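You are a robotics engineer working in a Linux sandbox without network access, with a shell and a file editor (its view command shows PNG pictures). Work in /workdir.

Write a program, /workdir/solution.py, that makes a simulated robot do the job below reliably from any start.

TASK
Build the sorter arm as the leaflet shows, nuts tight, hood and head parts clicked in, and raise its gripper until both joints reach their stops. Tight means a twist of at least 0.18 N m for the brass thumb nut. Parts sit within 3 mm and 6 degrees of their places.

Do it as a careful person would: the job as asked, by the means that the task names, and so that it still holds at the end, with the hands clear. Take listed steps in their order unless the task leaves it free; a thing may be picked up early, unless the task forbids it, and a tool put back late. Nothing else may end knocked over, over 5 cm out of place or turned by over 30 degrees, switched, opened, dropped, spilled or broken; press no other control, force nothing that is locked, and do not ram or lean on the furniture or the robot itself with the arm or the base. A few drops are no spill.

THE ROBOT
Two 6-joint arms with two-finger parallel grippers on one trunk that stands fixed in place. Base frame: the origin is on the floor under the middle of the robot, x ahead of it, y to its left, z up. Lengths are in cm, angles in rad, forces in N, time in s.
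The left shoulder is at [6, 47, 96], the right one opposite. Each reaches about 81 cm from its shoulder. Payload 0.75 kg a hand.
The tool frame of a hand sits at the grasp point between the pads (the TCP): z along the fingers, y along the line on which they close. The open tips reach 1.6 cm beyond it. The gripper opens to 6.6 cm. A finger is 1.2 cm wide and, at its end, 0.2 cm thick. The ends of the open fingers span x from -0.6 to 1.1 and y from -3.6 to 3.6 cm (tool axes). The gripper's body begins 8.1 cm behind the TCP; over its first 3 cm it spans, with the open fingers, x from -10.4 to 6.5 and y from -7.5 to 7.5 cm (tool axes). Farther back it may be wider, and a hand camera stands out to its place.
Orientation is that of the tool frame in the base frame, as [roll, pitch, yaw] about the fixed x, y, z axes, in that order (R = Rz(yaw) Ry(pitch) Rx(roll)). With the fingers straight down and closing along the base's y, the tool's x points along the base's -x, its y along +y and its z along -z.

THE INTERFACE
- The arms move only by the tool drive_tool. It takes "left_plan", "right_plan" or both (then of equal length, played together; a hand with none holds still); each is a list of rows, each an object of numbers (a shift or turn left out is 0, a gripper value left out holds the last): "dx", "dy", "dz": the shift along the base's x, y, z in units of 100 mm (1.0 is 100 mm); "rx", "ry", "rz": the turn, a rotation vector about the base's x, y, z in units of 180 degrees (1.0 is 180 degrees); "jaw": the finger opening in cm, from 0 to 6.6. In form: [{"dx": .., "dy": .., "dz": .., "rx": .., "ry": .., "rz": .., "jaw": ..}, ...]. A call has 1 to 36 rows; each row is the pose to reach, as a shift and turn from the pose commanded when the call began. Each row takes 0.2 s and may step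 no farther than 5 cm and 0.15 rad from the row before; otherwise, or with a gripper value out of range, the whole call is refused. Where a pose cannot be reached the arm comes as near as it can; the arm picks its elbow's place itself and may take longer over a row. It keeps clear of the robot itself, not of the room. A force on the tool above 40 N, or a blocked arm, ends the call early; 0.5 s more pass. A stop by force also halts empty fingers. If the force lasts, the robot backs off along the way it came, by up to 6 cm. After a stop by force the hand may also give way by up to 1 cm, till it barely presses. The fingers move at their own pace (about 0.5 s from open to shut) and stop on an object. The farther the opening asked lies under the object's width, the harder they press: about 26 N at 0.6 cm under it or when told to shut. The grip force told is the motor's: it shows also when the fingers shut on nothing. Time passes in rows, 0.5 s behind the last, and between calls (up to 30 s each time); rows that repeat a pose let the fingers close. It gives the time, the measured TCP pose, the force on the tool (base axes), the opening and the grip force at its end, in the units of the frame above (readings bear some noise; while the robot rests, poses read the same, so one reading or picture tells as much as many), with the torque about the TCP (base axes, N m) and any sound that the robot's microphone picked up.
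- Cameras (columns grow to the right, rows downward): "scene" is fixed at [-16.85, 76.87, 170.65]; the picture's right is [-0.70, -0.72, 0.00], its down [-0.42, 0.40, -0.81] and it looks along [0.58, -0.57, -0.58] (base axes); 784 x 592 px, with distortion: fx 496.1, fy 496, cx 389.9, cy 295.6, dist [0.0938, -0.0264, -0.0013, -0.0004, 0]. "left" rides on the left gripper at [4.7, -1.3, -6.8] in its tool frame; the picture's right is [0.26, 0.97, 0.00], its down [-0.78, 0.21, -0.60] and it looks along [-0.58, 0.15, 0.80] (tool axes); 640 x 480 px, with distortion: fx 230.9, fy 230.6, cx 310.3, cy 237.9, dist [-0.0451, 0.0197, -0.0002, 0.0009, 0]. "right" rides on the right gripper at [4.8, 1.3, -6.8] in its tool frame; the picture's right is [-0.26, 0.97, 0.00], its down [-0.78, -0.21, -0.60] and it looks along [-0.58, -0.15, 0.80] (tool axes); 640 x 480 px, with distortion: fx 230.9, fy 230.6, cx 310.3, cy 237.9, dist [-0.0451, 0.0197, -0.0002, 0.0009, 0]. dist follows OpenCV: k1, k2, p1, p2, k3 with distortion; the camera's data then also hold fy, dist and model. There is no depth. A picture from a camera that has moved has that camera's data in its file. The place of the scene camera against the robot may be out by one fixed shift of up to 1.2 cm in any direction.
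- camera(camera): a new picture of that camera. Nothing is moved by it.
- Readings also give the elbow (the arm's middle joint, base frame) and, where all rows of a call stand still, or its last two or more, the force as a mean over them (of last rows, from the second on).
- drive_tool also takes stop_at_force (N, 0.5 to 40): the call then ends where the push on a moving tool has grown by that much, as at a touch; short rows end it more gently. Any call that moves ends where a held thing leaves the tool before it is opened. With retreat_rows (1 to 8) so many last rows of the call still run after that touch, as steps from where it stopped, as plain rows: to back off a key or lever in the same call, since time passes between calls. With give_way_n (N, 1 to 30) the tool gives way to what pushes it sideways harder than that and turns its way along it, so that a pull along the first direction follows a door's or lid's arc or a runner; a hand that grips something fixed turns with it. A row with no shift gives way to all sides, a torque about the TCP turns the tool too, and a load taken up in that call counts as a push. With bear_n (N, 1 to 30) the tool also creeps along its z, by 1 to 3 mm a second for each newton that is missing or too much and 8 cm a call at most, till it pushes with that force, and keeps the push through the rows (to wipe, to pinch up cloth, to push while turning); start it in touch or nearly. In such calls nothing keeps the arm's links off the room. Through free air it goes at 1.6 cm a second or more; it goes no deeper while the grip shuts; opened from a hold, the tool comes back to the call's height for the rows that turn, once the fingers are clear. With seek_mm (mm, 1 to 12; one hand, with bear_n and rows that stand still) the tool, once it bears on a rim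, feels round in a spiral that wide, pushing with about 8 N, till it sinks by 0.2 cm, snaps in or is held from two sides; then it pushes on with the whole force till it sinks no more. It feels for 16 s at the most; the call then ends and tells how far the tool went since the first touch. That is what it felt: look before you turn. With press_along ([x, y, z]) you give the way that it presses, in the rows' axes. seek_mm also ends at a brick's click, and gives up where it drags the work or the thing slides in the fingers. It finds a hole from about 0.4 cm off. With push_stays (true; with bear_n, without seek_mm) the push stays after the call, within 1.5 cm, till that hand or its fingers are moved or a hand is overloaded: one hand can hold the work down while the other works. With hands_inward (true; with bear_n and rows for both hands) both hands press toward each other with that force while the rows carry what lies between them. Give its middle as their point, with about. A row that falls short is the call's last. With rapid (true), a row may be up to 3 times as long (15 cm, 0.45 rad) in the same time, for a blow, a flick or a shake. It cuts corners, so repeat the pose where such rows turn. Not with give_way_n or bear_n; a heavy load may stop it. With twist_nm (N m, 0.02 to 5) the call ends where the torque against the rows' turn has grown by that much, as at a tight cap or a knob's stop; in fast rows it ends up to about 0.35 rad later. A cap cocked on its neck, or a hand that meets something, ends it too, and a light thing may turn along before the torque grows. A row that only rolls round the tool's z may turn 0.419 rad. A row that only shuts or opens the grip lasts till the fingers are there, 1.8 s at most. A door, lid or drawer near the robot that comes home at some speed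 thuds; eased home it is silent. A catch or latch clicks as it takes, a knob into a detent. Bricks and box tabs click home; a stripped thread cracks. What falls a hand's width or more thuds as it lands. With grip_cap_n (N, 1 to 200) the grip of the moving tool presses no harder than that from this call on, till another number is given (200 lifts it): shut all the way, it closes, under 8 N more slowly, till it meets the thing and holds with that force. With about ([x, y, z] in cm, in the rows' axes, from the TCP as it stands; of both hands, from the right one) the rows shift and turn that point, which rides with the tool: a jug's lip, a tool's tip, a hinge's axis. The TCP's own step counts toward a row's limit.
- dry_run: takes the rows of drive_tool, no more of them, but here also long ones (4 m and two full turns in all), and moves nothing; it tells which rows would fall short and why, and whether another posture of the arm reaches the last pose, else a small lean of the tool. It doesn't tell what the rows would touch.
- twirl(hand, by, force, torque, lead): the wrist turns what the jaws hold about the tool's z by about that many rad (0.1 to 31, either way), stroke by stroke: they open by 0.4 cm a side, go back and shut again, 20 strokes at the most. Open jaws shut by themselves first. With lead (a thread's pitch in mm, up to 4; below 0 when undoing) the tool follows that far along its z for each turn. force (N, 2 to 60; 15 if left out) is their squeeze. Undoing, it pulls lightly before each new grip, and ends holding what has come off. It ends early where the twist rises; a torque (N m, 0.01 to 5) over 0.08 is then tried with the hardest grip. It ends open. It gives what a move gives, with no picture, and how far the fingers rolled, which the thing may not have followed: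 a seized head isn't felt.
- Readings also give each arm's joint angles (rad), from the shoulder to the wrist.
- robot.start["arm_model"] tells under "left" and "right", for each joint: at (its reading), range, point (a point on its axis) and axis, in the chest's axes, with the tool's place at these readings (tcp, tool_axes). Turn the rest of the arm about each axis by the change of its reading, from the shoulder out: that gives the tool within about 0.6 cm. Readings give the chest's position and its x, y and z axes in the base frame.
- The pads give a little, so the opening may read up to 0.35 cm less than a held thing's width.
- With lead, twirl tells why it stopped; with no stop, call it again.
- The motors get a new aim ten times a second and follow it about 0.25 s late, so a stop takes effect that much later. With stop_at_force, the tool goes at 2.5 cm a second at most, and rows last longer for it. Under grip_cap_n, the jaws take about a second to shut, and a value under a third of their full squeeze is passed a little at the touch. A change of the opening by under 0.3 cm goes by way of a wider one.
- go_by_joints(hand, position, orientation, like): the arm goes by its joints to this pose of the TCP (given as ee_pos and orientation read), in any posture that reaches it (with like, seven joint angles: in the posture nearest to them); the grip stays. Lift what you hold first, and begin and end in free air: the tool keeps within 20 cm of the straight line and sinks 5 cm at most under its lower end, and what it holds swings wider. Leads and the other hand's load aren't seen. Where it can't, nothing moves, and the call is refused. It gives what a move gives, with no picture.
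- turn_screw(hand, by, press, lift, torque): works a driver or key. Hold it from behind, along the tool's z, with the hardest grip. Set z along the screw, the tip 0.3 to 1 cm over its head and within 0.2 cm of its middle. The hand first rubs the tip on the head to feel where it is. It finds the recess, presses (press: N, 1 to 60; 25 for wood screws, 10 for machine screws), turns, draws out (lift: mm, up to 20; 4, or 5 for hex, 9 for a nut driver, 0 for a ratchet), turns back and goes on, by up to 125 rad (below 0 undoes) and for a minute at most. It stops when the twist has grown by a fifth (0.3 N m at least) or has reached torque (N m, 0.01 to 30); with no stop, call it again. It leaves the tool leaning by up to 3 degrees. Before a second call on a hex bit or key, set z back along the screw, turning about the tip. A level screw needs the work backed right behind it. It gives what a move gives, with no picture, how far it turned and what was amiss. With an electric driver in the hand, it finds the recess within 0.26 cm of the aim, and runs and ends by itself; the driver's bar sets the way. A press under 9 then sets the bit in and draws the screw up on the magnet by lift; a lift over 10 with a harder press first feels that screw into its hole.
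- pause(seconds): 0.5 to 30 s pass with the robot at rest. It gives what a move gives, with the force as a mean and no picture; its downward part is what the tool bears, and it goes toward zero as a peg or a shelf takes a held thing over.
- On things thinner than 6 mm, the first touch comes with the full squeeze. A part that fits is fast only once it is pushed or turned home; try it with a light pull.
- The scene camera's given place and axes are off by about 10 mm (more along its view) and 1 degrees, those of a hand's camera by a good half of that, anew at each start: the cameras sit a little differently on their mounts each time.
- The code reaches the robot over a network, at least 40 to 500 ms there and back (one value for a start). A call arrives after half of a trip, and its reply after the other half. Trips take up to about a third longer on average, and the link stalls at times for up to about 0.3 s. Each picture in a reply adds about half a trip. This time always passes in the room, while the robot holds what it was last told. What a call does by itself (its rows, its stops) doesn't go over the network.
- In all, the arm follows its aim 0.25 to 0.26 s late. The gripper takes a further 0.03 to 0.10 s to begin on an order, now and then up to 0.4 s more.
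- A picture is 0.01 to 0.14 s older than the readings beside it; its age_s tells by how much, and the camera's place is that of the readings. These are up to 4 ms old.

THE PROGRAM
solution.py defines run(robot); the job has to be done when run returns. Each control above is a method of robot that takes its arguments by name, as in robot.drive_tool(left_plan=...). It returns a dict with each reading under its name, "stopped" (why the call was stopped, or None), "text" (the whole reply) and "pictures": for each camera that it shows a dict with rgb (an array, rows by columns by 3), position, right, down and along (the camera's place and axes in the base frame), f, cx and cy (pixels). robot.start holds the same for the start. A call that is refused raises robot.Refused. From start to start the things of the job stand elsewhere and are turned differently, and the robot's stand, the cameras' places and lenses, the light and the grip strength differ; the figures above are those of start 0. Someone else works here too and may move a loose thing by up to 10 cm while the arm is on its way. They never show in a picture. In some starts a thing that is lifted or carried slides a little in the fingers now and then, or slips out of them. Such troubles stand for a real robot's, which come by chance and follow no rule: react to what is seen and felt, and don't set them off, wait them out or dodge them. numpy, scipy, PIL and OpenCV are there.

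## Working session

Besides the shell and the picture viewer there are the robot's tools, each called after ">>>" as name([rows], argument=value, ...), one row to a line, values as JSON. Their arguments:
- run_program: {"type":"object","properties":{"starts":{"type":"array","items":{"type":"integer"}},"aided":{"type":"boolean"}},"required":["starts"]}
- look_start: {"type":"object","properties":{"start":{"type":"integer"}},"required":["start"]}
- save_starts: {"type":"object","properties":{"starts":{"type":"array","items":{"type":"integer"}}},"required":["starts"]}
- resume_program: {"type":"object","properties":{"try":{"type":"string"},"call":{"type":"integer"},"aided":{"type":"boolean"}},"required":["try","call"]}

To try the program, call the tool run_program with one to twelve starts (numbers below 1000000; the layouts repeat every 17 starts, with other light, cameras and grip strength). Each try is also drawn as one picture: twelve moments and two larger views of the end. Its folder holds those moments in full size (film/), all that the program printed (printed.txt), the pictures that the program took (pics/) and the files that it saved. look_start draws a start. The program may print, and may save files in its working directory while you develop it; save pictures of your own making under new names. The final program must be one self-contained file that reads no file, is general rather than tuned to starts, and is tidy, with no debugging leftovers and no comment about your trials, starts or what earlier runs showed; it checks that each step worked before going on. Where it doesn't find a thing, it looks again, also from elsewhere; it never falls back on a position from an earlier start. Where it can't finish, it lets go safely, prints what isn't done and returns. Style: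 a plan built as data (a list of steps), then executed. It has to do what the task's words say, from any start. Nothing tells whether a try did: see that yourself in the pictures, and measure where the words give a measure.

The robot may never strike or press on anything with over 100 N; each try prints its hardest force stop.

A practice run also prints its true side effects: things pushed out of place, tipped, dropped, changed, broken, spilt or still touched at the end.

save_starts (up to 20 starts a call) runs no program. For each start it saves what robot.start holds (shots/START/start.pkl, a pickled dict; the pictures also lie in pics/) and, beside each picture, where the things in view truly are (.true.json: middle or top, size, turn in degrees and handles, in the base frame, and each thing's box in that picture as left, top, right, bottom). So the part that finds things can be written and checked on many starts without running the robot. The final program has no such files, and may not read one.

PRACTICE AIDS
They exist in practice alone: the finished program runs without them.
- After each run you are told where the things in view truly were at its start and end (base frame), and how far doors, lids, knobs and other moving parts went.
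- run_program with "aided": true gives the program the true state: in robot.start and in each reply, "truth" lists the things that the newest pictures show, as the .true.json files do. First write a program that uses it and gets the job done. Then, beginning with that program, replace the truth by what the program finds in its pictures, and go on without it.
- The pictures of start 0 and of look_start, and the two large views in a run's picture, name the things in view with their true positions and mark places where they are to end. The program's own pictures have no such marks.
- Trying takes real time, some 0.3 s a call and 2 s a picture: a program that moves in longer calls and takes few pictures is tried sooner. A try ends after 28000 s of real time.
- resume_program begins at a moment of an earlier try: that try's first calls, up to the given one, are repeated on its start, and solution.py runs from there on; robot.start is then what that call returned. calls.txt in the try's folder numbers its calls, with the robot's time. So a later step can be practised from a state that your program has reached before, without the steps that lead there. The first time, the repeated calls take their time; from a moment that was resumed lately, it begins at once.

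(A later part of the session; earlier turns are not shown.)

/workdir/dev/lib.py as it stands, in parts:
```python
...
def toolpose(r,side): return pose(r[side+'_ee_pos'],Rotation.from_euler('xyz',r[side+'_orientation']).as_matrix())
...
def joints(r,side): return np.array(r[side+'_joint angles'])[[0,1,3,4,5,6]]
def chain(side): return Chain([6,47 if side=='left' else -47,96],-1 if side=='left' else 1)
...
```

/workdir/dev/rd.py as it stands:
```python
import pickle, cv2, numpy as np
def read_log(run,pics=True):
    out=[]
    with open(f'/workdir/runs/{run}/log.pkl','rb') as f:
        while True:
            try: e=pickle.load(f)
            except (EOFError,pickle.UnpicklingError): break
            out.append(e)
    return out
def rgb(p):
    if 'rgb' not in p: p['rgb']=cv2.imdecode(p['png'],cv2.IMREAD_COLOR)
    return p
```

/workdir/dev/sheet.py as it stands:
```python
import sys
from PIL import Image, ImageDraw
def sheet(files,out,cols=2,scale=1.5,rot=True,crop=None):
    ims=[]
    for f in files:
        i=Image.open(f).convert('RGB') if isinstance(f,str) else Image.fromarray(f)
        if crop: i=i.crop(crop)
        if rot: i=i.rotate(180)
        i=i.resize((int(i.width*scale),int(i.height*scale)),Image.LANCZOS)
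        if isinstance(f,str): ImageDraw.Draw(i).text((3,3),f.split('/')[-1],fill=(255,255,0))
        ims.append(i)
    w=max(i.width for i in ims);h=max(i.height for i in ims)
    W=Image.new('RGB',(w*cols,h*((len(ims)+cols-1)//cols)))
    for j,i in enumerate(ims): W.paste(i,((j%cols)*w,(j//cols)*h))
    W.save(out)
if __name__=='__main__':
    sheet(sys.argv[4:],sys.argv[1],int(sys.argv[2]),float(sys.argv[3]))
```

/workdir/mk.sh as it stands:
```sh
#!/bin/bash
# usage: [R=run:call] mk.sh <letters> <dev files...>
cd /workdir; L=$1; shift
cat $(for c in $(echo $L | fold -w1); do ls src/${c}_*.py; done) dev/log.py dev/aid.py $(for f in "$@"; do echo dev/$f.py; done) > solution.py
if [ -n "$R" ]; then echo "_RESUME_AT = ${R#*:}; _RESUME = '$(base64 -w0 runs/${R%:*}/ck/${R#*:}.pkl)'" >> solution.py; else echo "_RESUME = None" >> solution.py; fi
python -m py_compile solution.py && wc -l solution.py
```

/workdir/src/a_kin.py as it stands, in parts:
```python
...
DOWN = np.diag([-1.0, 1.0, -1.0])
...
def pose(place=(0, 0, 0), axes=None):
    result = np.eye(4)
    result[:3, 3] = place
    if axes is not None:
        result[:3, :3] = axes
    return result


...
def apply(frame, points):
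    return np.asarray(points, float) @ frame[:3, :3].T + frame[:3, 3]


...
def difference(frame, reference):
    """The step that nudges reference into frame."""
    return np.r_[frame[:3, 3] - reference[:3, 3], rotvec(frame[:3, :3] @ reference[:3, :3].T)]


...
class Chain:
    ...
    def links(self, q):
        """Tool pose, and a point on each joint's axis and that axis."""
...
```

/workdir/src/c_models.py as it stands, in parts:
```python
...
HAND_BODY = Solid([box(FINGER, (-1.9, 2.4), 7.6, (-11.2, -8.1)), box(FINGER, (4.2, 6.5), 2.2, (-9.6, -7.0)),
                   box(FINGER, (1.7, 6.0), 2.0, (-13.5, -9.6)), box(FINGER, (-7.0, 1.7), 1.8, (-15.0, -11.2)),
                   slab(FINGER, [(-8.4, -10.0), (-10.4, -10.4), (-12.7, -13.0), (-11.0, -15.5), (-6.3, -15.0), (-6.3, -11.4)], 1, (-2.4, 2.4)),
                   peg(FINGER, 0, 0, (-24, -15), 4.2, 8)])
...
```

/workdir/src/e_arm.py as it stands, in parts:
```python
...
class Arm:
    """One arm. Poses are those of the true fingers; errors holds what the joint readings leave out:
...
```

>>> run_program(starts=[100,114,116,151], aided=true)

```text
start 100: the program ran to its end; ended at 258 s after 138 calls; force stops 0; side effects: none; picture: runs/027_start100/film.png
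truly, at the start (base frame, cm): sorter arm base middle [35.4, 5.2, 81.4], turned 83.0 degrees; large servo middle [32.0, 41.6, 76.6], turned -112.0 degrees; servo strap middle [38.3, 43.6, 76.5], turned -89.0 degrees; large servo middle [28.5, 29.9, 76.6], turned 83.0 degrees; servo strap middle [43.3, 43.7, 76.5], turned -89.0 degrees; turret servo middle [35.4, -20.6, 78.4], turned -146.0 degrees; servo board middle [43.7, -20.3, 77.0], turned -52.0 degrees; battery pack middle [28.6, -48.0, 76.0], turned -33.0 degrees; brass thumb nut middle [33.7, 53.7, 75.9], turned -99.0 degrees; brass thumb nut middle [44.5, 29.7, 76.1], turned 41.0 degrees; board hood middle [42.3, -30.5, 76.9], turned -90.0 degrees; wrist servo middle [29.1, -23.2, 77.0], turned 134.0 degrees; wrist camera middle [35.9, -27.7, 77.6], turned -21.0 degrees; claw gripper middle [41.9, -45.0, 76.1], turned 14.0 degrees; upper arm middle [33.9, 1.2, 89.7], turned to -0.0 degrees (shut 0.0, open 30.0); forearm middle [35.4, 13.1, 87.8], turned to -0.0 degrees (shut 0.0, open 25.0)
truly, at the end (base frame, cm): sorter arm base middle [35.4, 5.2, 81.4], turned 83.0 degrees; large servo middle [32.0, 41.6, 76.6], turned -112.0 degrees; servo strap middle [38.3, 43.6, 76.5], turned -89.0 degrees; servo strap middle [43.3, 43.7, 76.5], turned -89.0 degrees; turret servo middle [33.6, -9.9, 80.1], turned 83.0 degrees; servo board middle [43.7, -20.3, 77.0], turned -52.0 degrees; battery pack middle [42.8, 16.1, 78.1], turned 83.0 degrees; brass thumb nut middle [44.5, 29.7, 76.1], turned 41.0 degrees; board hood middle [42.3, -30.5, 76.9], turned -90.0 degrees; wrist servo middle [29.1, -23.2, 77.0], turned 134.0 degrees; wrist camera middle [35.9, -27.7, 77.6], turned -21.0 degrees; claw gripper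 middle [41.9, -45.0, 76.1], turned 14.0 degrees; forearm middle [35.4, 13.1, 87.8], turned to -0.0 degrees (shut 0.0, open 25.0); vented controller lid middle [55.9, 27.8, 78.4], turned -61.0 degrees; upper arm middle [33.9, 1.2, 89.7], turned to -0.0 degrees (shut 0.0, open 30.0); black controller box middle [56.6, 28.1, 76.6], turned -69.0 degrees
truly, parts that move: upper arm turns from 0 (shut) to 30 (open) degrees: -0 at the start, -0 to -0 on the way, -0 at the end; forearm turns from 0 (shut) to 25 (open) degrees: -0 at the start, -0 to -0 on the way, -0 at the end

start 114: the program ran to its end; ended at 192 s after 97 calls; force stops 0; side effects: none; picture: runs/027_start114/film.png
truly, at the start (base frame, cm): sorter arm base middle [41.5, -4.0, 81.4], turned -90.0 degrees; large servo middle [37.6, 39.0, 76.6], turned -57.0 degrees; servo strap middle [44.1, 34.5, 76.5], turned -90.0 degrees; large servo middle [35.9, 25.5, 76.6], turned 90.0 degrees; servo strap middle [49.1, 34.5, 76.5], turned -90.0 degrees; turret servo middle [41.8, -25.1, 78.0], turned 88.0 degrees; servo board middle [30.5, -46.8, 76.8], turned -136.0 degrees; battery pack middle [33.8, -36.4, 76.4], turned -120.0 degrees; brass thumb nut middle [28.7, 34.4, 75.7], turned -74.0 degrees; brass thumb nut middle [48.8, 19.8, 76.1], turned -12.0 degrees; board hood middle [46.8, -42.0, 76.9], turned -178.0 degrees; wrist servo middle [40.1, -57.8, 76.6], turned 95.0 degrees; wrist camera middle [43.2, -47.7, 77.6], turned -74.0 degrees; claw gripper middle [37.8, -47.5, 76.5], turned -90.0 degrees; upper arm middle [42.5, 0.2, 89.7], turned to -0.0 degrees (shut 0.0, open 30.0); forearm middle [42.5, -11.8, 87.8], turned to -0.0 degrees (shut 0.0, open 25.0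)
truly, at the end (base frame, cm): sorter arm base middle [41.5, -4.0, 81.4], turned -90.0 degrees; large servo middle [37.6, 39.0, 76.6], turned -57.0 degrees; servo strap middle [44.1, 34.5, 76.5], turned -90.0 degrees; large servo middle [35.9, 25.5, 76.6], turned 90.0 degrees; turret servo middle [41.5, 11.3, 80.1], turned -90.0 degrees; servo board middle [30.5, -46.8, 76.8], turned -136.0 degrees; battery pack middle [35.5, -15.7, 78.1], turned -90.0 degrees; brass thumb nut middle [28.7, 34.4, 75.7], turned -74.0 degrees; board hood middle [46.8, -42.0, 76.9], turned -178.0 degrees; wrist servo middle [40.1, -57.8, 76.6], turned 95.0 degrees; wrist camera middle [43.2, -47.7, 77.6], turned -74.0 degrees; claw gripper middle [37.8, -47.5, 76.5], turned -90.0 degrees; forearm middle [42.5, -11.8, 87.8], turned to -0.0 degrees (shut 0.0, open 25.0); upper arm middle [42.5, 0.2, 89.7], turned to -0.0 degrees (shut 0.0, open 30.0); cross screwdriver middle [56.5, -25.0, 76.5], turned -82.0 degrees; cream head tray middle [40.7, -39.5, 75.6], turned -90.0 degrees
truly, parts that move: upper arm turns from 0 (shut) to 30 (open) degrees: -0 at the start, -0 to -0 on the way, -0 at the end; forearm turns from 0 (shut) to 25 (open) degrees: -0 at the start, -0 to -0 on the way, -0 at the end

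start 116: the program ran to its end; ended at 185 s after 97 calls; force stops 0; side effects: none; picture: runs/027_start116/film.png
truly, at the start (base frame, cm): sorter arm base middle [41.5, 11.1, 81.4], turned -90.0 degrees; large servo middle [39.0, 47.9, 76.6], turned 91.0 degrees; servo strap middle [44.2, 50.4, 76.5], turned -90.0 degrees; large servo middle [37.3, 37.2, 76.6], turned -89.0 degrees; servo strap middle [49.2, 50.4, 76.5], turned -90.0 degrees; turret servo middle [45.2, -34.4, 78.4], turned -177.0 degrees; servo board middle [34.4, -13.5, 76.5], turned 1.0 degrees; battery pack middle [44.4, -43.7, 76.0], turned 172.0 degrees; brass thumb nut middle [43.3, 35.2, 76.1], turned 127.0 degrees; brass thumb nut middle [33.6, 46.4, 76.1], turned 6.0 degrees; board hood middle [47.3, -25.5, 76.9], turned -90.0 degrees; wrist servo middle [28.9, -20.4, 76.6], turned 103.0 degrees; wrist camera middle [29.8, -32.3, 77.2], turned 3.0 degrees; claw gripper middle [31.8, -26.5, 76.5], turned 166.0 degrees; forearm middle [42.5, 3.2, 87.8], turned to -0.0 degrees (shut 0.0, open 25.0); upper arm middle [42.5, 15.2, 89.7], turned to -0.0 degrees (shut 0.0, open 30.0)
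truly, at the end (base frame, cm): sorter arm base middle [41.5, 11.1, 81.4], turned -90.0 degrees; large servo middle [39.0, 47.9, 76.6], turned 91.0 degrees; servo strap middle [44.2, 50.4, 76.5], turned -90.0 degrees; large servo middle [37.3, 37.2, 76.6], turned -89.0 degrees; servo strap middle [49.2, 50.4, 76.5], turned -90.0 degrees; turret servo middle [41.5, 26.4, 80.1], turned -91.0 degrees; servo board middle [34.4, -13.5, 76.5], turned 1.0 degrees; battery pack middle [35.5, -0.7, 78.1], turned -90.0 degrees; brass thumb nut middle [43.3, 35.2, 76.1], turned 127.0 degrees; brass thumb nut middle [33.6, 46.4, 76.1], turned 6.0 degrees; board hood middle [47.3, -25.5, 76.9], turned -90.0 degrees; wrist servo middle [28.9, -20.4, 76.6], turned 103.0 degrees; wrist camera middle [29.8, -32.3, 77.2], turned 3.0 degrees; claw gripper middle [31.8, -26.5, 76.5], turned 166.0 degrees; forearm middle [42.5, 3.2, 87.8], turned to -0.0 degrees (shut 0.0, open 25.0); upper arm middle [42.5, 15.2, 89.7], turned to -0.0 degrees (shut 0.0, open 30.0)
truly, parts that move: forearm turns from 0 (shut) to 25 (open) degrees: -0 at the start, -0 to -0 on the way, -0 at the end; upper arm turns from 0 (shut) to 30 (open) degrees: -0 at the start, -0 to -0 on the way, -0 at the end

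start 151: the program ran to its end; ended at 466 s after 225 calls; force stops 0; side effects: none; picture: runs/027_start151/film.png
truly, at the start (base frame, cm): sorter arm base middle [35.4, 5.2, 81.4], turned 83.0 degrees; large servo middle [32.0, 41.6, 76.6], turned -112.0 degrees; servo strap middle [38.3, 43.6, 76.5], turned -89.0 degrees; large servo middle [28.5, 29.9, 76.6], turned 83.0 degrees; servo strap middle [43.3, 43.7, 76.5], turned -89.0 degrees; turret servo middle [35.4, -20.6, 78.4], turned -146.0 degrees; servo board middle [43.7, -20.3, 77.0], turned -52.0 degrees; battery pack middle [28.6, -48.0, 76.0], turned -33.0 degrees; brass thumb nut middle [33.7, 53.7, 75.9], turned -99.0 degrees; brass thumb nut middle [44.5, 29.7, 76.1], turned 41.0 degrees; board hood middle [42.3, -30.5, 76.9], turned -90.0 degrees; wrist servo middle [29.1, -23.2, 77.0], turned 134.0 degrees; wrist camera middle [35.9, -27.7, 77.6], turned -21.0 degrees; claw gripper middle [41.9, -45.0, 76.1], turned 14.0 degrees; upper arm middle [33.9, 1.2, 89.7], turned to -0.0 degrees (shut 0.0, open 30.0); forearm middle [35.4, 13.1, 87.8], turned to -0.0 degrees (shut 0.0, open 25.0)
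truly, at the end (base frame, cm): sorter arm base middle [35.4, 5.2, 81.4], turned 83.0 degrees; servo strap middle [38.3, 43.6, 76.5], turned -89.0 degrees; servo strap middle [43.3, 43.7, 76.5], turned -89.0 degrees; turret servo middle [33.6, -9.9, 80.1], turned 83.0 degrees; servo board middle [43.7, -20.3, 77.0], turned -52.0 degrees; battery pack middle [42.8, 16.1, 78.1], turned 83.0 degrees; brass thumb nut middle [44.5, 29.7, 76.1], turned 41.0 degrees; board hood middle [42.3, -30.5, 76.9], turned -90.0 degrees; wrist servo middle [29.1, -23.2, 77.0], turned 134.0 degrees; wrist camera middle [35.9, -27.7, 77.6], turned -21.0 degrees; claw gripper middle [41.9, -45.0, 76.1], turned 14.0 degrees; forearm middle [35.4, 13.1, 87.8], turned to -0.0 degrees (shut 0.0, open 25.0); vented controller lid middle [55.9, 27.8, 78.4], turned -61.0 degrees; upper arm middle [33.9, 1.2, 89.7], turned to -0.0 degrees (shut 0.0, open 30.0); black controller box middle [56.6, 28.1, 76.6], turned -69.0 degrees; arm leaflet middle [64.5, 3.0, 87.4], turned -90.0 degrees
truly, parts that move: upper arm turns from 0 (shut) to 30 (open) degrees: -0 at the start, -0 to -0 on the way, -0 at the end; forearm turns from 0 (shut) to 25 (open) degrees: -0 at the start, -0 to -0 on the way, -0 at the end
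battery in its bay: the base is not where it was
battery in its bay: the battery does not go into its place
```

```bash
cd /workdir; for s in 100 114 116; do grep -v "head pan\|MARK\|turn " runs/027_start$s/notes.txt | cut -c1-130 | head -24; echo; done; grep -v "head pan\|MARK\|turn " runs/027_start151/notes.txt | cut -c1-130
```

```text
22 stock 13
22 turret servo right 180/-20 3.20 
31  at 0.48 [-0.6 0.8 1.9|0.1 -0.3 0.6]
34  held 0.56 [-0.2 -0.1 0.1|-0.0 -0.4 -0.3] -0.26
36   see 0.81 0.73 [0.2 3.1 31.9|0.6 0.2 0.1] T[-0.0 3.3 33.0|t1 0.0] F0
40   see 0.78 0.69 [1.8 -1.9 25.9|-0.3 -0.3 0.1] T[0.6 -1.7 27.0|t1 0.0] F-0
47   touch 0.80 0.72 [1.6 0.1 -1.3|-0.1 -0.6 0.2] T[1.3 0.5 0.0|t1 1.0] F8
51  done 0.78 [0.5 -0.4 -0.4|0.1 0.1 0.6] T[1.4 -0.5 0.0|t0 0.0]
51 battery right 180/30 7.92 relay
57  at 1.00 [0.5 0.5 -0.2|0.1 -0.3 0.1]
60  held 1.00 [0.2 -0.1 0.2|-0.1 0.1 -0.0] -0.03
63   see 1.00 1.00 [1.1 2.7 15.7|1.3 0.1 -0.5] T[2.2 3.5 16.0|t1 0.0] F-0
67   see 0.98 0.99 [0.7 0.1 12.0|0.2 -0.1 0.5] T[1.5 0.4 12.0|t1 0.0] F0
68    !  // right hand out of reach, approached as far as the arm can: row 2 (row 2: the arm would meet the robot's body; short by
70   touch 1.00 0.99 [-1.3 -0.4 5.6|0.4 0.3 0.1] T[-0.5 0.2 6.0|t1 0.0] F-2
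75   see 1.00 0.99 [-2.3 -0.7 7.9|-0.1 0.0 -0.2] T[-1.9 0.1 8.0|t1 0.0] F-0
77   touch 1.00 0.99 [-1.0 -0.2 5.1|0.0 0.2 0.7] T[-0.5 0.2 5.0|t1 0.0] F5
81   see 1.00 1.00 [0.5 -0.0 10.2|0.0 -0.0 0.2] T[0.7 0.4 11.0|t1 0.0] F-0
83    !  // right hand out of reach, approached as far as the arm can: row 1 (row 1: the arm would meet the robot's body; short by
85   touch 1.00 0.99 [3.8 -0.2 10.1|0.2 -0.5 0.3] T[4.5 0.8 10.0|t1 0.0] F-1
89   see 1.00 0.99 [-1.0 0.4 8.9|0.1 -0.0 -0.1] T[-0.4 1.3 9.0|t1 0.0] F-0
91   touch None 0.99 [-0.6 0.7 3.8|0.0 0.3 0.0] T[0.4 1.3 5.0|t1 0.0] F4
96   see 1.00 1.00 [-0.8 0.8 11.2|0.0 0.1 0.2] T[-0.4 1.7 12.0|t1 0.0] F0
98   touch 1.00 0.98 [-0.9 0.9 4.4|0.2 0.7 0.7] T[0.4 1.3 5.0|t1 0.0] F6

22 stock 13
22 turret servo right -0/30 4.31 relay
31  at 0.70 [-0.3 0.6 -0.4|-0.4 -0.1 -0.0]
34  held 0.72 [-2.6 -0.2 6.4|-0.3 -0.5 0.2] -0.09
37   see 0.79 0.53 [-0.4 -2.6 18.6|-0.4 -0.2 -0.6] T[-1.5 -2.5 18.0|t1 -1.0] F0
40   see 0.74 0.62 [-0.7 0.5 9.8|0.1 -0.4 -0.0] T[-1.5 0.5 9.0|t1 -1.0] F-0
43   touch 0.78 0.62 [-1.7 0.1 0.6|0.2 -0.0 0.0] T[-1.5 0.5 0.0|t1 -1.0] F3
46 turret servo left 180/-20 1.05 
55  at 0.68 [-2.0 0.6 1.4|-0.1 -0.1 -0.4]
58  held 0.65 [-0.2 0.0 0.8|0.0 -0.8 0.1] -0.26
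60   see 0.48 0.42 [2.9 -1.3 35.7|-0.2 0.9 -0.6] T[2.5 -1.0 37.0|t1 -1.0] F1
62   see 0.51 0.39 [0.4 0.3 25.5|0.1 0.1 -0.0] T[-0.5 0.0 27.0|t1 0.0] F1
69   touch 0.50 0.47 [-1.1 0.9 0.3|0.2 -0.3 -0.0] T[0.5 0.0 0.0|t1 0.0] F6
73  done 0.74 [0.2 0.4 -0.2|-0.1 0.1 0.5] T[0.5 0.0 0.0|t0 0.0]
73 battery right -0/0 1.65 
80  at 1.00 [-0.8 -0.7 -0.8|0.4 -0.1 -0.3]
83  held 1.00 [-0.0 -0.2 0.2|-0.1 -0.1 0.3] -0.03
85   see 0.61 0.99 [2.0 -0.7 22.1|-0.2 -0.9 0.0] T[1.4 -1.0 22.0|t1 0.0] F-1
89   see 0.68 0.92 [-0.6 0.4 11.4|-0.0 0.1 0.2] T[-0.6 0.0 12.0|t1 0.0] F0
93   touch 0.65 0.95 [-0.8 0.3 -1.3|-0.2 0.2 -0.2] T[-0.6 0.0 0.0|t1 0.0] F11
97  done 0.97 [0.2 -0.1 -0.6|-0.9 -0.1 -0.2] T[-0.6 0.0 0.0|t0 0.0]
97 FINISHED

22 stock 13
22 turret servo right -90/0 3.48 relay
30  at 0.72 [0.3 1.8 0.5|-0.0 0.1 -0.0]
33  held 0.62 [-0.0 -0.1 -0.4|-0.1 0.0 0.5] -0.06
36   see 0.58 0.52 [-1.1 0.1 19.1|-0.0 -0.2 0.7] T[-1.6 0.0 19.0|t2 1.0] F1
39   see 0.66 0.53 [-0.8 -0.3 13.1|0.1 -0.3 0.3] T[-0.6 0.0 13.0|t2 0.0] F1
42   touch 0.60 0.59 [-1.0 1.0 0.5|0.1 0.3 -0.0] T[-0.6 1.0 0.0|t1 0.0] F8
45 turret servo left 180/-20 1.27 
53  at 0.64 [1.4 0.7 0.6|-0.2 0.2 0.3]
56  held 0.77 [-0.1 0.1 0.4|-0.3 -0.3 -0.4] -0.26
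58   see 0.48 0.50 [-0.2 3.0 32.7|0.0 0.3 -0.4] T[-0.5 3.0 34.0|t2 -1.0] F1
60   see 0.50 0.52 [-0.4 0.0 25.2|0.2 0.0 -0.3] T[-0.5 0.0 26.0|t1 -1.0] F0
67   touch 0.43 0.56 [1.0 0.5 -0.3|0.5 -0.0 -0.5] T[1.5 0.0 0.0|t1 0.0] F8
71  done 0.73 [0.2 -0.4 -0.6|-0.0 -0.1 -0.7] T[0.5 0.0 0.0|t0 -1.0]
71 battery right -0/-3 1.65 
78  at 0.90 [-2.7 0.2 -0.4|-0.1 -0.1 -0.4]
82  at 0.92 [-0.9 -0.3 -0.9|-0.1 0.1 0.3]
85  held 0.97 [-0.2 -0.0 -0.0|-0.1 0.1 -0.1] -0.05
87   see 0.57 1.00 [-2.1 0.7 21.6|0.0 -1.1 -0.3] T[-1.6 1.0 22.0|t2 0.0] F0
89   see 0.64 1.00 [0.0 -0.7 15.2|-0.0 0.0 -0.1] T[1.4 0.0 16.0|t0 0.0] F-1
93   touch 0.69 0.87 [-1.8 0.7 -1.3|0.2 0.6 0.2] T[0.4 0.0 0.0|t0 0.0] F6
97  done 0.99 [0.4 0.2 -0.2|-0.2 -0.3 -0.1] T[0.4 0.0 0.0|t0 0.0]
97 FINISHED

22 stock 13
22 turret servo right 180/-20 3.16 
31  at 0.54 [0.4 -0.8 1.5|0.1 -0.1 0.3]
34  held 0.53 [-0.1 -0.1 0.2|-0.0 -0.5 -0.0] -0.28
36   see 0.79 0.71 [0.9 -0.2 32.6|0.4 -0.1 0.4] T[0.4 -0.7 33.0|t1 0.0] F-1
40   see 0.72 0.66 [-0.6 0.7 24.5|-0.0 0.7 -0.0] T[-0.7 0.2 25.0|t1 0.0] F0
47   touch 0.78 0.71 [1.5 -0.6 -1.6|-0.1 -1.0 -0.0] T[0.4 -0.7 0.0|t0 0.0] F8
51  done 0.79 [0.7 -0.4 -0.4|0.1 0.2 0.1] T[1.4 -0.5 0.0|t0 0.0]
51 battery right -0/30 7.83 relay
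59  at 0.94 [0.9 -0.3 -0.6|0.2 -0.2 0.1]
62  held 1.00 [0.3 -0.0 -0.0|-0.1 0.1 -0.0] -0.06
65 TROUBLE battery in its bay the base is not where it was
74 battery right 180/30 7.82 relay
81  at 0.95 [-0.2 -0.3 0.2|0.0 -0.2 0.4]
84  held 1.00 [-0.1 -0.0 -0.2|-0.0 0.1 -0.4] -0.03
87   see None 1.00 [0.6 2.8 19.1|0.8 0.1 -0.1] T[1.0 4.4 18.0|t1 -0.0] F-0
91   see None 0.99 [2.6 -0.0 12.6|0.1 -0.6 -0.1] T[2.4 1.6 12.0|t1 -0.0] F1
92    !  // right hand out of reach, approached as far as the arm can: row 2 (row 2: the arm would meet the robot's body; short by
94   touch None 0.98 [2.0 -0.4 11.3|0.0 -0.2 -0.3] T[2.4 1.6 11.0|t0 -0.0] F-0
98   see None 0.98 [-0.4 0.6 11.2|0.1 0.4 0.1] T[0.3 2.3 11.0|t0 -0.0] F0
99    !  // right hand out of reach, approached as far as the arm can: row 2 (row 2: the arm would meet the robot's body; short by
101   touch None 0.97 [0.4 -0.0 7.2|0.0 0.3 0.1] T[1.4 1.4 7.0|t0 -0.0] F-0
104   see None 0.98 [-0.2 -0.5 10.5|-0.1 -0.1 -0.1] T[0.2 0.8 10.0|t0 -0.0] F1
105    !  // right hand out of reach, approached as far as the arm can: row 2 (row 2: the arm would meet the robot's body; short b
107   touch None 0.98 [0.3 0.4 9.8|-0.0 0.2 0.3] T[1.4 1.4 10.0|t0 -0.0] F0
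110   see None 0.99 [0.2 0.7 11.4|0.1 0.0 0.0] T[0.5 2.6 11.0|t0 -0.0] F1
111    !  // right hand out of reach, approached as far as the arm can: row 2 (row 2: the arm would meet the robot's body; short b
113   touch None 0.97 [-1.4 0.4 7.2|-0.0 0.4 0.3] T[-0.7 2.2 7.0|t0 1.0] F-1
118   see None 0.97 [-2.0 -0.4 8.4|0.1 0.5 -0.0] T[-1.1 1.3 8.0|t0 -0.0] F0
120   touch None 0.97 [-0.5 -1.4 5.1|-0.1 0.6 0.4] T[0.5 0.3 4.0|t1 1.0] F4
123   see None 0.97 [0.1 0.1 9.3|-0.0 0.4 -0.1] T[0.5 1.7 9.0|t0 -0.0] F-0
125    !  // right hand out of reach, approached as far as the arm can: row 1 (row 1: the arm would meet the robot's body; short b
127   touch None 0.96 [1.5 1.7 6.2|-0.1 -0.0 0.1] T[2.1 3.5 5.0|t0 -0.0] F-2
130   see None 0.98 [-0.4 0.2 10.0|0.0 0.1 0.0] T[-0.4 1.6 9.0|t0 -0.0] F0
132    !  // right hand out of reach, approached as far as the arm can: row 1 (row 1: the arm would meet the robot's body; short b
134   touch None 0.96 [0.1 1.5 5.8|-0.1 0.1 0.2] T[0.1 3.3 5.0|t0 -0.0] F1
135 TROUBLE battery in its bay the battery does not go into its place
143 battery right -0/30 8.54 relay
150  at 0.94 [-0.7 0.4 -1.3|0.1 -0.2 0.1]
153  held 1.00 [-0.1 -0.0 -0.2|-0.1 0.1 0.0] -0.06
156   see None 1.00 [1.4 4.1 17.1|0.8 0.1 0.2] T[1.9 5.5 16.0|t1 0.0] F-0
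158   see None 0.99 [0.1 0.2 10.0|0.2 -0.3 -0.2] T[0.4 1.3 9.0|t0 0.0] F-0
159    !  // right hand out of reach, approached as far as the arm can: row 2 (row 2: the arm would meet the robot's body; short b
161   touch None 0.96 [-0.1 0.6 4.2|0.1 -0.1 -0.0] T[0.3 2.3 3.0|t0 0.0] F2
165   see None 0.99 [0.7 0.1 11.5|-0.1 -0.2 -0.1] T[1.4 2.2 11.0|t0 0.0] F0
166    !  // right hand out of reach, approached as far as the arm can: row 2 (row 2: the arm would meet the robot's body; short b
168   touch None 0.97 [-0.9 -1.0 5.4|-0.1 -0.0 -0.2] T[-0.5 0.2 5.0|t0 0.0] F-1
172   see None 0.98 [-0.0 0.0 9.9|0.1 -0.0 0.1] T[0.6 1.8 9.0|t0 0.0] F1
173    !  // right hand out of reach, approached as far as the arm can: row 2 (row 2: the arm would meet the robot's body; short b
175   touch None 0.98 [1.5 -1.2 7.8|-0.1 -0.1 -0.1] T[2.5 0.6 7.0|t0 0.0] F-1
180   see None 0.98 [-0.6 -0.5 9.7|0.2 0.2 0.0] T[0.2 1.0 9.0|t0 0.0] F-0
182    !  // right hand out of reach, approached as far as the arm can: row 1 (row 1: the arm would meet the robot's body; short b
184   touch None 0.98 [2.4 -0.1 7.1|-0.2 0.1 0.5] T[3.4 1.7 7.0|t0 1.0] F-1
189   see None 0.97 [2.0 -0.5 11.4|-0.7 -0.8 -0.1] T[1.0 1.8 9.0|t3 0.0] F1
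193   see None 0.97 [1.1 0.4 11.8|-0.1 -0.1 0.1] T[1.0 1.8 11.0|t2 0.0] F0
196   touch None 0.95 [1.1 -0.3 2.2|-0.1 -0.3 0.1] T[1.4 1.4 1.0|t2 0.0] F4
199 battery left 180/25 3.97 
207  at 1.00 [1.7 0.4 0.1|0.1 0.4 -0.3]
210  held 1.00 [-0.1 -0.0 0.1|-0.1 -0.3 0.5] -0.04
213   see 0.59 1.00 [-0.7 3.1 18.6|-0.2 0.1 0.0] T[-0.8 2.8 19.0|t1 0.0] F0
217   see 0.58 1.00 [1.3 0.6 14.2|0.5 -0.5 0.4] T[0.6 -0.0 14.0|t1 0.0] F1
221   touch 0.79 0.97 [-0.0 -0.3 -1.4|0.4 1.0 -0.2] T[-0.4 -0.2 0.0|t1 0.0] F10
225  done 1.00 [0.1 -0.3 -0.9|-0.0 0.1 -0.0] T[-0.4 -0.2 0.0|t0 0.0]
225 FINISHED
```

View /workdir/runs/027_start151/film.png

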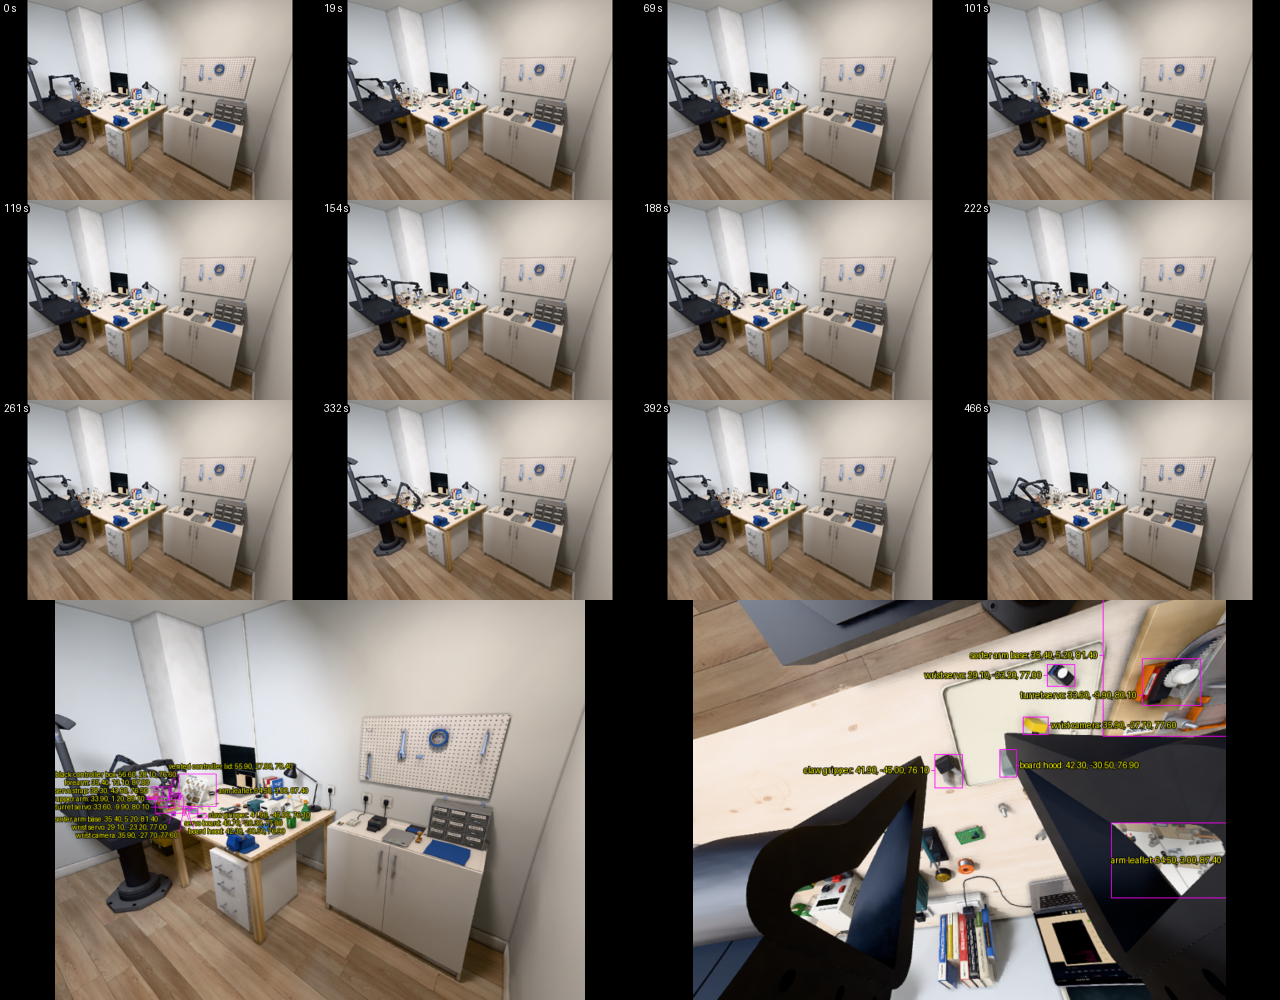

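```bash
cd /workdir/dev; python - <<'E'
from lib import *
for run in ('027_start151','027_start100','023_start134','022_start101','024_start108'):
  k=0
  for e in read_log(run):
    r=e['r']
    if 'out of reach' in r.get('text',''):
        s='left' if 'left hand out' in r['text'] else 'right'; T=toolpose(r,s); q=joints(r,s); J=chain(s).links(q)[1]
        P=apply(T,HAND_BODY.corners); k+=1
        if k<4: print(run,e['n'],s,q,'tcp',T[:3,3],'z',T[:3,2],'x',T[:3,0],'elbow',J[2],'wrist',J[3],'minx',P[P[:,0].argmin()])
E
```

```text
027_start151 92 right [ 1.34  1.08  0.75 -0.47  0.99 -2.01] tcp [28.3  14.52 80.21] z [ 0.45  0.24 -0.86] x [0.79 0.33 0.51] elbow [ 12.69 -18.52 104.94] wrist [19.33  9.74 97.33] minx [11.37  9.39 85.02]
027_start151 99 right [ 1.34  1.08  0.74 -0.47  1.   -2.02] tcp [28.31 14.55 80.22] z [ 0.45  0.24 -0.86] x [0.79 0.34 0.51] elbow [ 12.7  -18.47 104.79] wrist [19.35  9.82 97.33] minx [11.41  9.36 85.06]
027_start151 105 right [ 1.34  1.07  0.76 -0.47  0.99 -2.02] tcp [28.24 14.45 80.18] z [ 0.45  0.24 -0.86] x [0.79 0.34 0.51] elbow [ 12.68 -18.58 105.14] wrist [19.31  9.62 97.34] minx [11.37  9.16 85.02]
027_start100 68 right [ 1.34  1.08  0.74 -0.49  1.01 -2.02] tcp [28.48 14.55 80.36] z [ 0.46  0.24 -0.85] x [0.79 0.34 0.52] elbow [ 12.65 -18.46 104.79] wrist [19.24  9.86 97.42] minx [11.49  9.43 84.96]
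027_start100 83 right [ 1.34  1.09  0.72 -0.49  1.01 -2.02] tcp [28.44 14.81 80.41] z [ 0.46  0.24 -0.85] x [0.78 0.34 0.52] elbow [ 12.61 -18.35 104.47] wrist [19.17 10.05 97.39] minx [11.47  9.59 84.96]
023_start134 166 left [-1.01  0.34  2.63  0.76  1.59 -1.57] tcp [21.04 44.98 90.8 ] z [ 0.2  -0.97 -0.1 ] x [-0.97 -0.19 -0.12] elbow [ 14.36  60.22 122.3 ] wrist [17.05 64.47 92.72] minx [11.86 67.52 92.62]
023_start134 171 left [-0.98  0.37  2.63  0.79  1.58 -1.55] tcp [21.47 44.64 90.34] z [ 0.2  -0.98 -0.08] x [-0.98 -0.19 -0.08] elbow [ 15.2   60.75 121.73] wrist [17.49 64.17 92.02] minx [12.33 67.21 92.02]
023_start134 176 left [-0.95  0.37  2.63  0.81  1.58 -1.56] tcp [21.8  44.16 90.37] z [ 0.2  -0.98 -0.08] x [-0.98 -0.19 -0.08] elbow [ 15.61  60.47 121.73] wrist [17.93 63.72 92.  ] minx [12.77 66.77 92.01]
024_start108 435 right [ 0.65  0.16  2.61 -1.53  0.44 -1.13] tcp [ 33.36 -36.73  79.84] z [ 0.51 -0.15 -0.85] x [0.86 0.13 0.5 ] elbow [ 14.47 -40.51 124.67] wrist [ 23.18 -33.83  96.75] minx [ 15.73 -34.1   84.11]
024_start108 438 right [ 0.65  0.16  2.61 -1.57  0.44 -1.1 ] tcp [ 33.58 -36.65  79.9 ] z [ 0.52 -0.14 -0.84] x [0.85 0.13 0.5 ] elbow [ 14.52 -40.48 124.65] wrist [ 23.2  -33.84  96.71] minx [ 15.89 -34.15  84.  ]
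024_start108 442 right [ 0.66  0.15  2.61 -1.54  0.45 -1.11] tcp [ 33.4  -36.79  79.96] z [ 0.52 -0.14 -0.84] x [0.86 0.13 0.5 ] elbow [ 14.37 -40.56 124.71] wrist [ 23.09 -33.85  96.81] minx [ 15.74 -34.14  84.12]
```

```bash
cd /workdir; cat > dev/x2.py <<'E'


def run(robot):
    import re
    arm = Arm(robot, 'right')
    def dry(points, tag):
        rows = []
        for p in points:
            step = difference(pose(p, DOWN), arm.command) / (10, 10, 10, math.pi, math.pi, math.pi)
            rows.append(dict(zip(('dx', 'dy', 'dz', 'rx', 'ry', 'rz'), step.tolist())))
        try: t = robot.dry_run(right_plan=rows)['text']
        except robot.Refused as e: t = 'REF ' + str(e)
        print(tag, t[:420].replace('\n', ' / '))
    for y in (10, 0, -15, -25, -70):
        dry([(30, y, 100), (30, y, 82)] + [(x, y, 82) for x in np.arange(26, 9, -1.0)], f'y {y} x=26-(row-3)')
    for y in (10, -15):
        dry([(30, y, 100), (13, y, 100)] + [(13, y, z) for z in np.arange(92, 80, -1.0)], f'y {y} z=92-(row-3)')
    for z in (95, 110):
        dry([(30, 0, z)] + [(x, 0, z) for x in np.arange(20, -12, -2.0)], f'z {z} x=20-2(row-2)')
E
./mk.sh abcde x2
```

```text
1077 solution.py
```

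>>> run_program(starts=[15], aided=true)

```text
start 15: the program ran to its end; ended at 6 s after 10 calls; force stops 0; side effects: none; picture: runs/028_start15/film.png
truly, at the start (base frame, cm): sorter arm base middle [35.4, 5.2, 81.4], turned 83.0 degrees; large servo middle [32.0, 41.6, 76.6], turned -112.0 degrees; servo strap middle [38.3, 43.6, 76.5], turned -89.0 degrees; large servo middle [28.5, 29.9, 76.6], turned 83.0 degrees; servo strap middle [43.3, 43.7, 76.5], turned -89.0 degrees; turret servo middle [35.4, -20.6, 78.4], turned -146.0 degrees; servo board middle [43.7, -20.3, 77.0], turned -52.0 degrees; battery pack middle [28.6, -47.9, 76.0], turned -33.0 degrees; brass thumb nut middle [33.7, 53.7, 75.9], turned -99.0 degrees; brass thumb nut middle [44.4, 29.7, 76.1], turned 41.0 degrees; board hood middle [42.3, -30.5, 76.9], turned -90.0 degrees; wrist servo middle [29.1, -23.2, 77.0], turned 134.0 degrees; wrist camera middle [35.9, -27.7, 77.6], turned -21.0 degrees; claw gripper middle [42.0, -45.0, 76.1], turned 14.0 degrees; forearm middle [35.4, 13.1, 87.8], turned to -0.0 degrees (shut 0.0, open 25.0); upper arm middle [33.9, 1.2, 89.7], turned to -0.0 degrees (shut 0.0, open 30.0)
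truly, at the end (base frame, cm): sorter arm base middle [35.4, 5.2, 81.4], turned 83.0 degrees; large servo middle [32.0, 41.6, 76.6], turned -112.0 degrees; servo strap middle [38.3, 43.6, 76.5], turned -89.0 degrees; large servo middle [28.5, 29.9, 76.6], turned 83.0 degrees; servo strap middle [43.3, 43.7, 76.5], turned -89.0 degrees; turret servo middle [35.4, -20.6, 78.4], turned -146.0 degrees; servo board middle [43.7, -20.3, 77.0], turned -52.0 degrees; battery pack middle [28.6, -47.9, 76.0], turned -33.0 degrees; brass thumb nut middle [33.7, 53.7, 75.9], turned -99.0 degrees; brass thumb nut middle [44.4, 29.7, 76.1], turned 41.0 degrees; board hood middle [42.3, -30.5, 76.9], turned -90.0 degrees; wrist servo middle [29.1, -23.2, 77.0], turned 134.0 degrees; wrist camera middle [35.9, -27.7, 77.6], turned -21.0 degrees; claw gripper middle [42.0, -45.0, 76.1], turned 14.0 degrees; forearm middle [35.4, 13.1, 87.8], turned to -0.0 degrees (shut 0.0, open 25.0); upper arm middle [33.9, 1.2, 89.7], turned to -0.0 degrees (shut 0.0, open 30.0)
truly, parts that move: forearm turns from 0 (shut) to 25 (open) degrees: -0 at the start, -0 to -0 on the way, -0 at the end; upper arm turns from 0 (shut) to 30 (open) degrees: -0 at the start, -0 to -0 on the way, -0 at the end
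y 10 x=26-(row-3) right hand would fall short: row 1, 2, 3, 4, 5, 6, 7, 8, 9, 10, 11, 12, 13, 14, 15, 16, 17, 18, 19 (row 1: the arm is stretched; short by 8.7 cm and 0.0 rad; no clear posture reaches the last pose from here)
y 0 x=26-(row-3) right hand would fall short: row 11, 12, 13, 14, 15, 16, 17, 18, 19 (row 11: the arm would meet the robot's body; short by 1.2 cm and 0.0 rad; no clear posture reaches the last pose from here)
y -15 x=26-(row-3) right hand would fall short: row 10, 11, 12, 13, 14, 15, 16, 17, 18, 19 (row 10: the arm would meet the robot's body; short by 0.4 cm and 0.0 rad; no clear posture reaches the last pose from here)
y -25 x=26-(row-3) right hand would fall short: row 11, 12, 13, 14, 15, 16, 17, 18, 19 (row 11: the arm would meet the robot's body; short by 1.2 cm and 0.0 rad; no clear posture reaches the last pose from here)
y -70 x=26-(row-3) every row is in reach
y 10 z=92-(row-3) right hand would fall short: row 1, 2, 3, 4, 5, 6, 7, 8, 9, 10, 11, 12, 13, 14 (row 1: the arm is stretched; short by 8.7 cm and 0.0 rad; no clear posture reaches the last pose from here)
y -15 z=92-(row-3) right hand would fall short: row 11, 12, 13, 14 (row 11: the arm would meet the robot's body; short by 1.2 cm and 0.0 rad; no clear posture reaches the last pose from here)
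z 95 x=20-2(row-2) every row is in reach
z 110 x=20-2(row-2) right hand would fall short: row 1, 2 (row 1: the arm is stretched; short by 2.7 cm and 0.0 rad; another posture of the arm reaches the last pose)
```

```bash
cd /workdir; ls; wc -l src/*; cat mk.sh final.sh
```

```text
__pycache__
dev
final.sh
mk.sh
pics
runs
shots
solution.py
src
src_bak1
src_bak2
src_bak3
src_bak4
src_bak5
start0
v
   143 src/a_kin.py
   140 src/b_solid.py
   195 src/c_models.py
   221 src/d_vision.py
   242 src/e_arm.py
   391 src/f_world.py
   335 src/g_plan.py
   522 src/h_skills.py
    52 src/i_main.py
  2241 total
#!/bin/bash
# usage: [R=run:call] mk.sh <letters> <dev files...>
cd /workdir; L=$1; shift
cat $(for c in $(echo $L | fold -w1); do ls src/${c}_*.py; done) dev/log.py dev/aid.py $(for f in "$@"; do echo dev/$f.py; done) > solution.py
if [ -n "$R" ]; then echo "_RESUME_AT = ${R#*:}; _RESUME = '$(base64 -w0 runs/${R%:*}/ck/${R#*:}.pkl)'" >> solution.py; else echo "_RESUME = None" >> solution.py; fi
python -m py_compile solution.py && wc -l solution.py
#!/bin/bash
cd /workdir; cat src/*.py | grep -v '# dev$' > solution.py; python -m py_compile solution.py && wc -l solution.py
```

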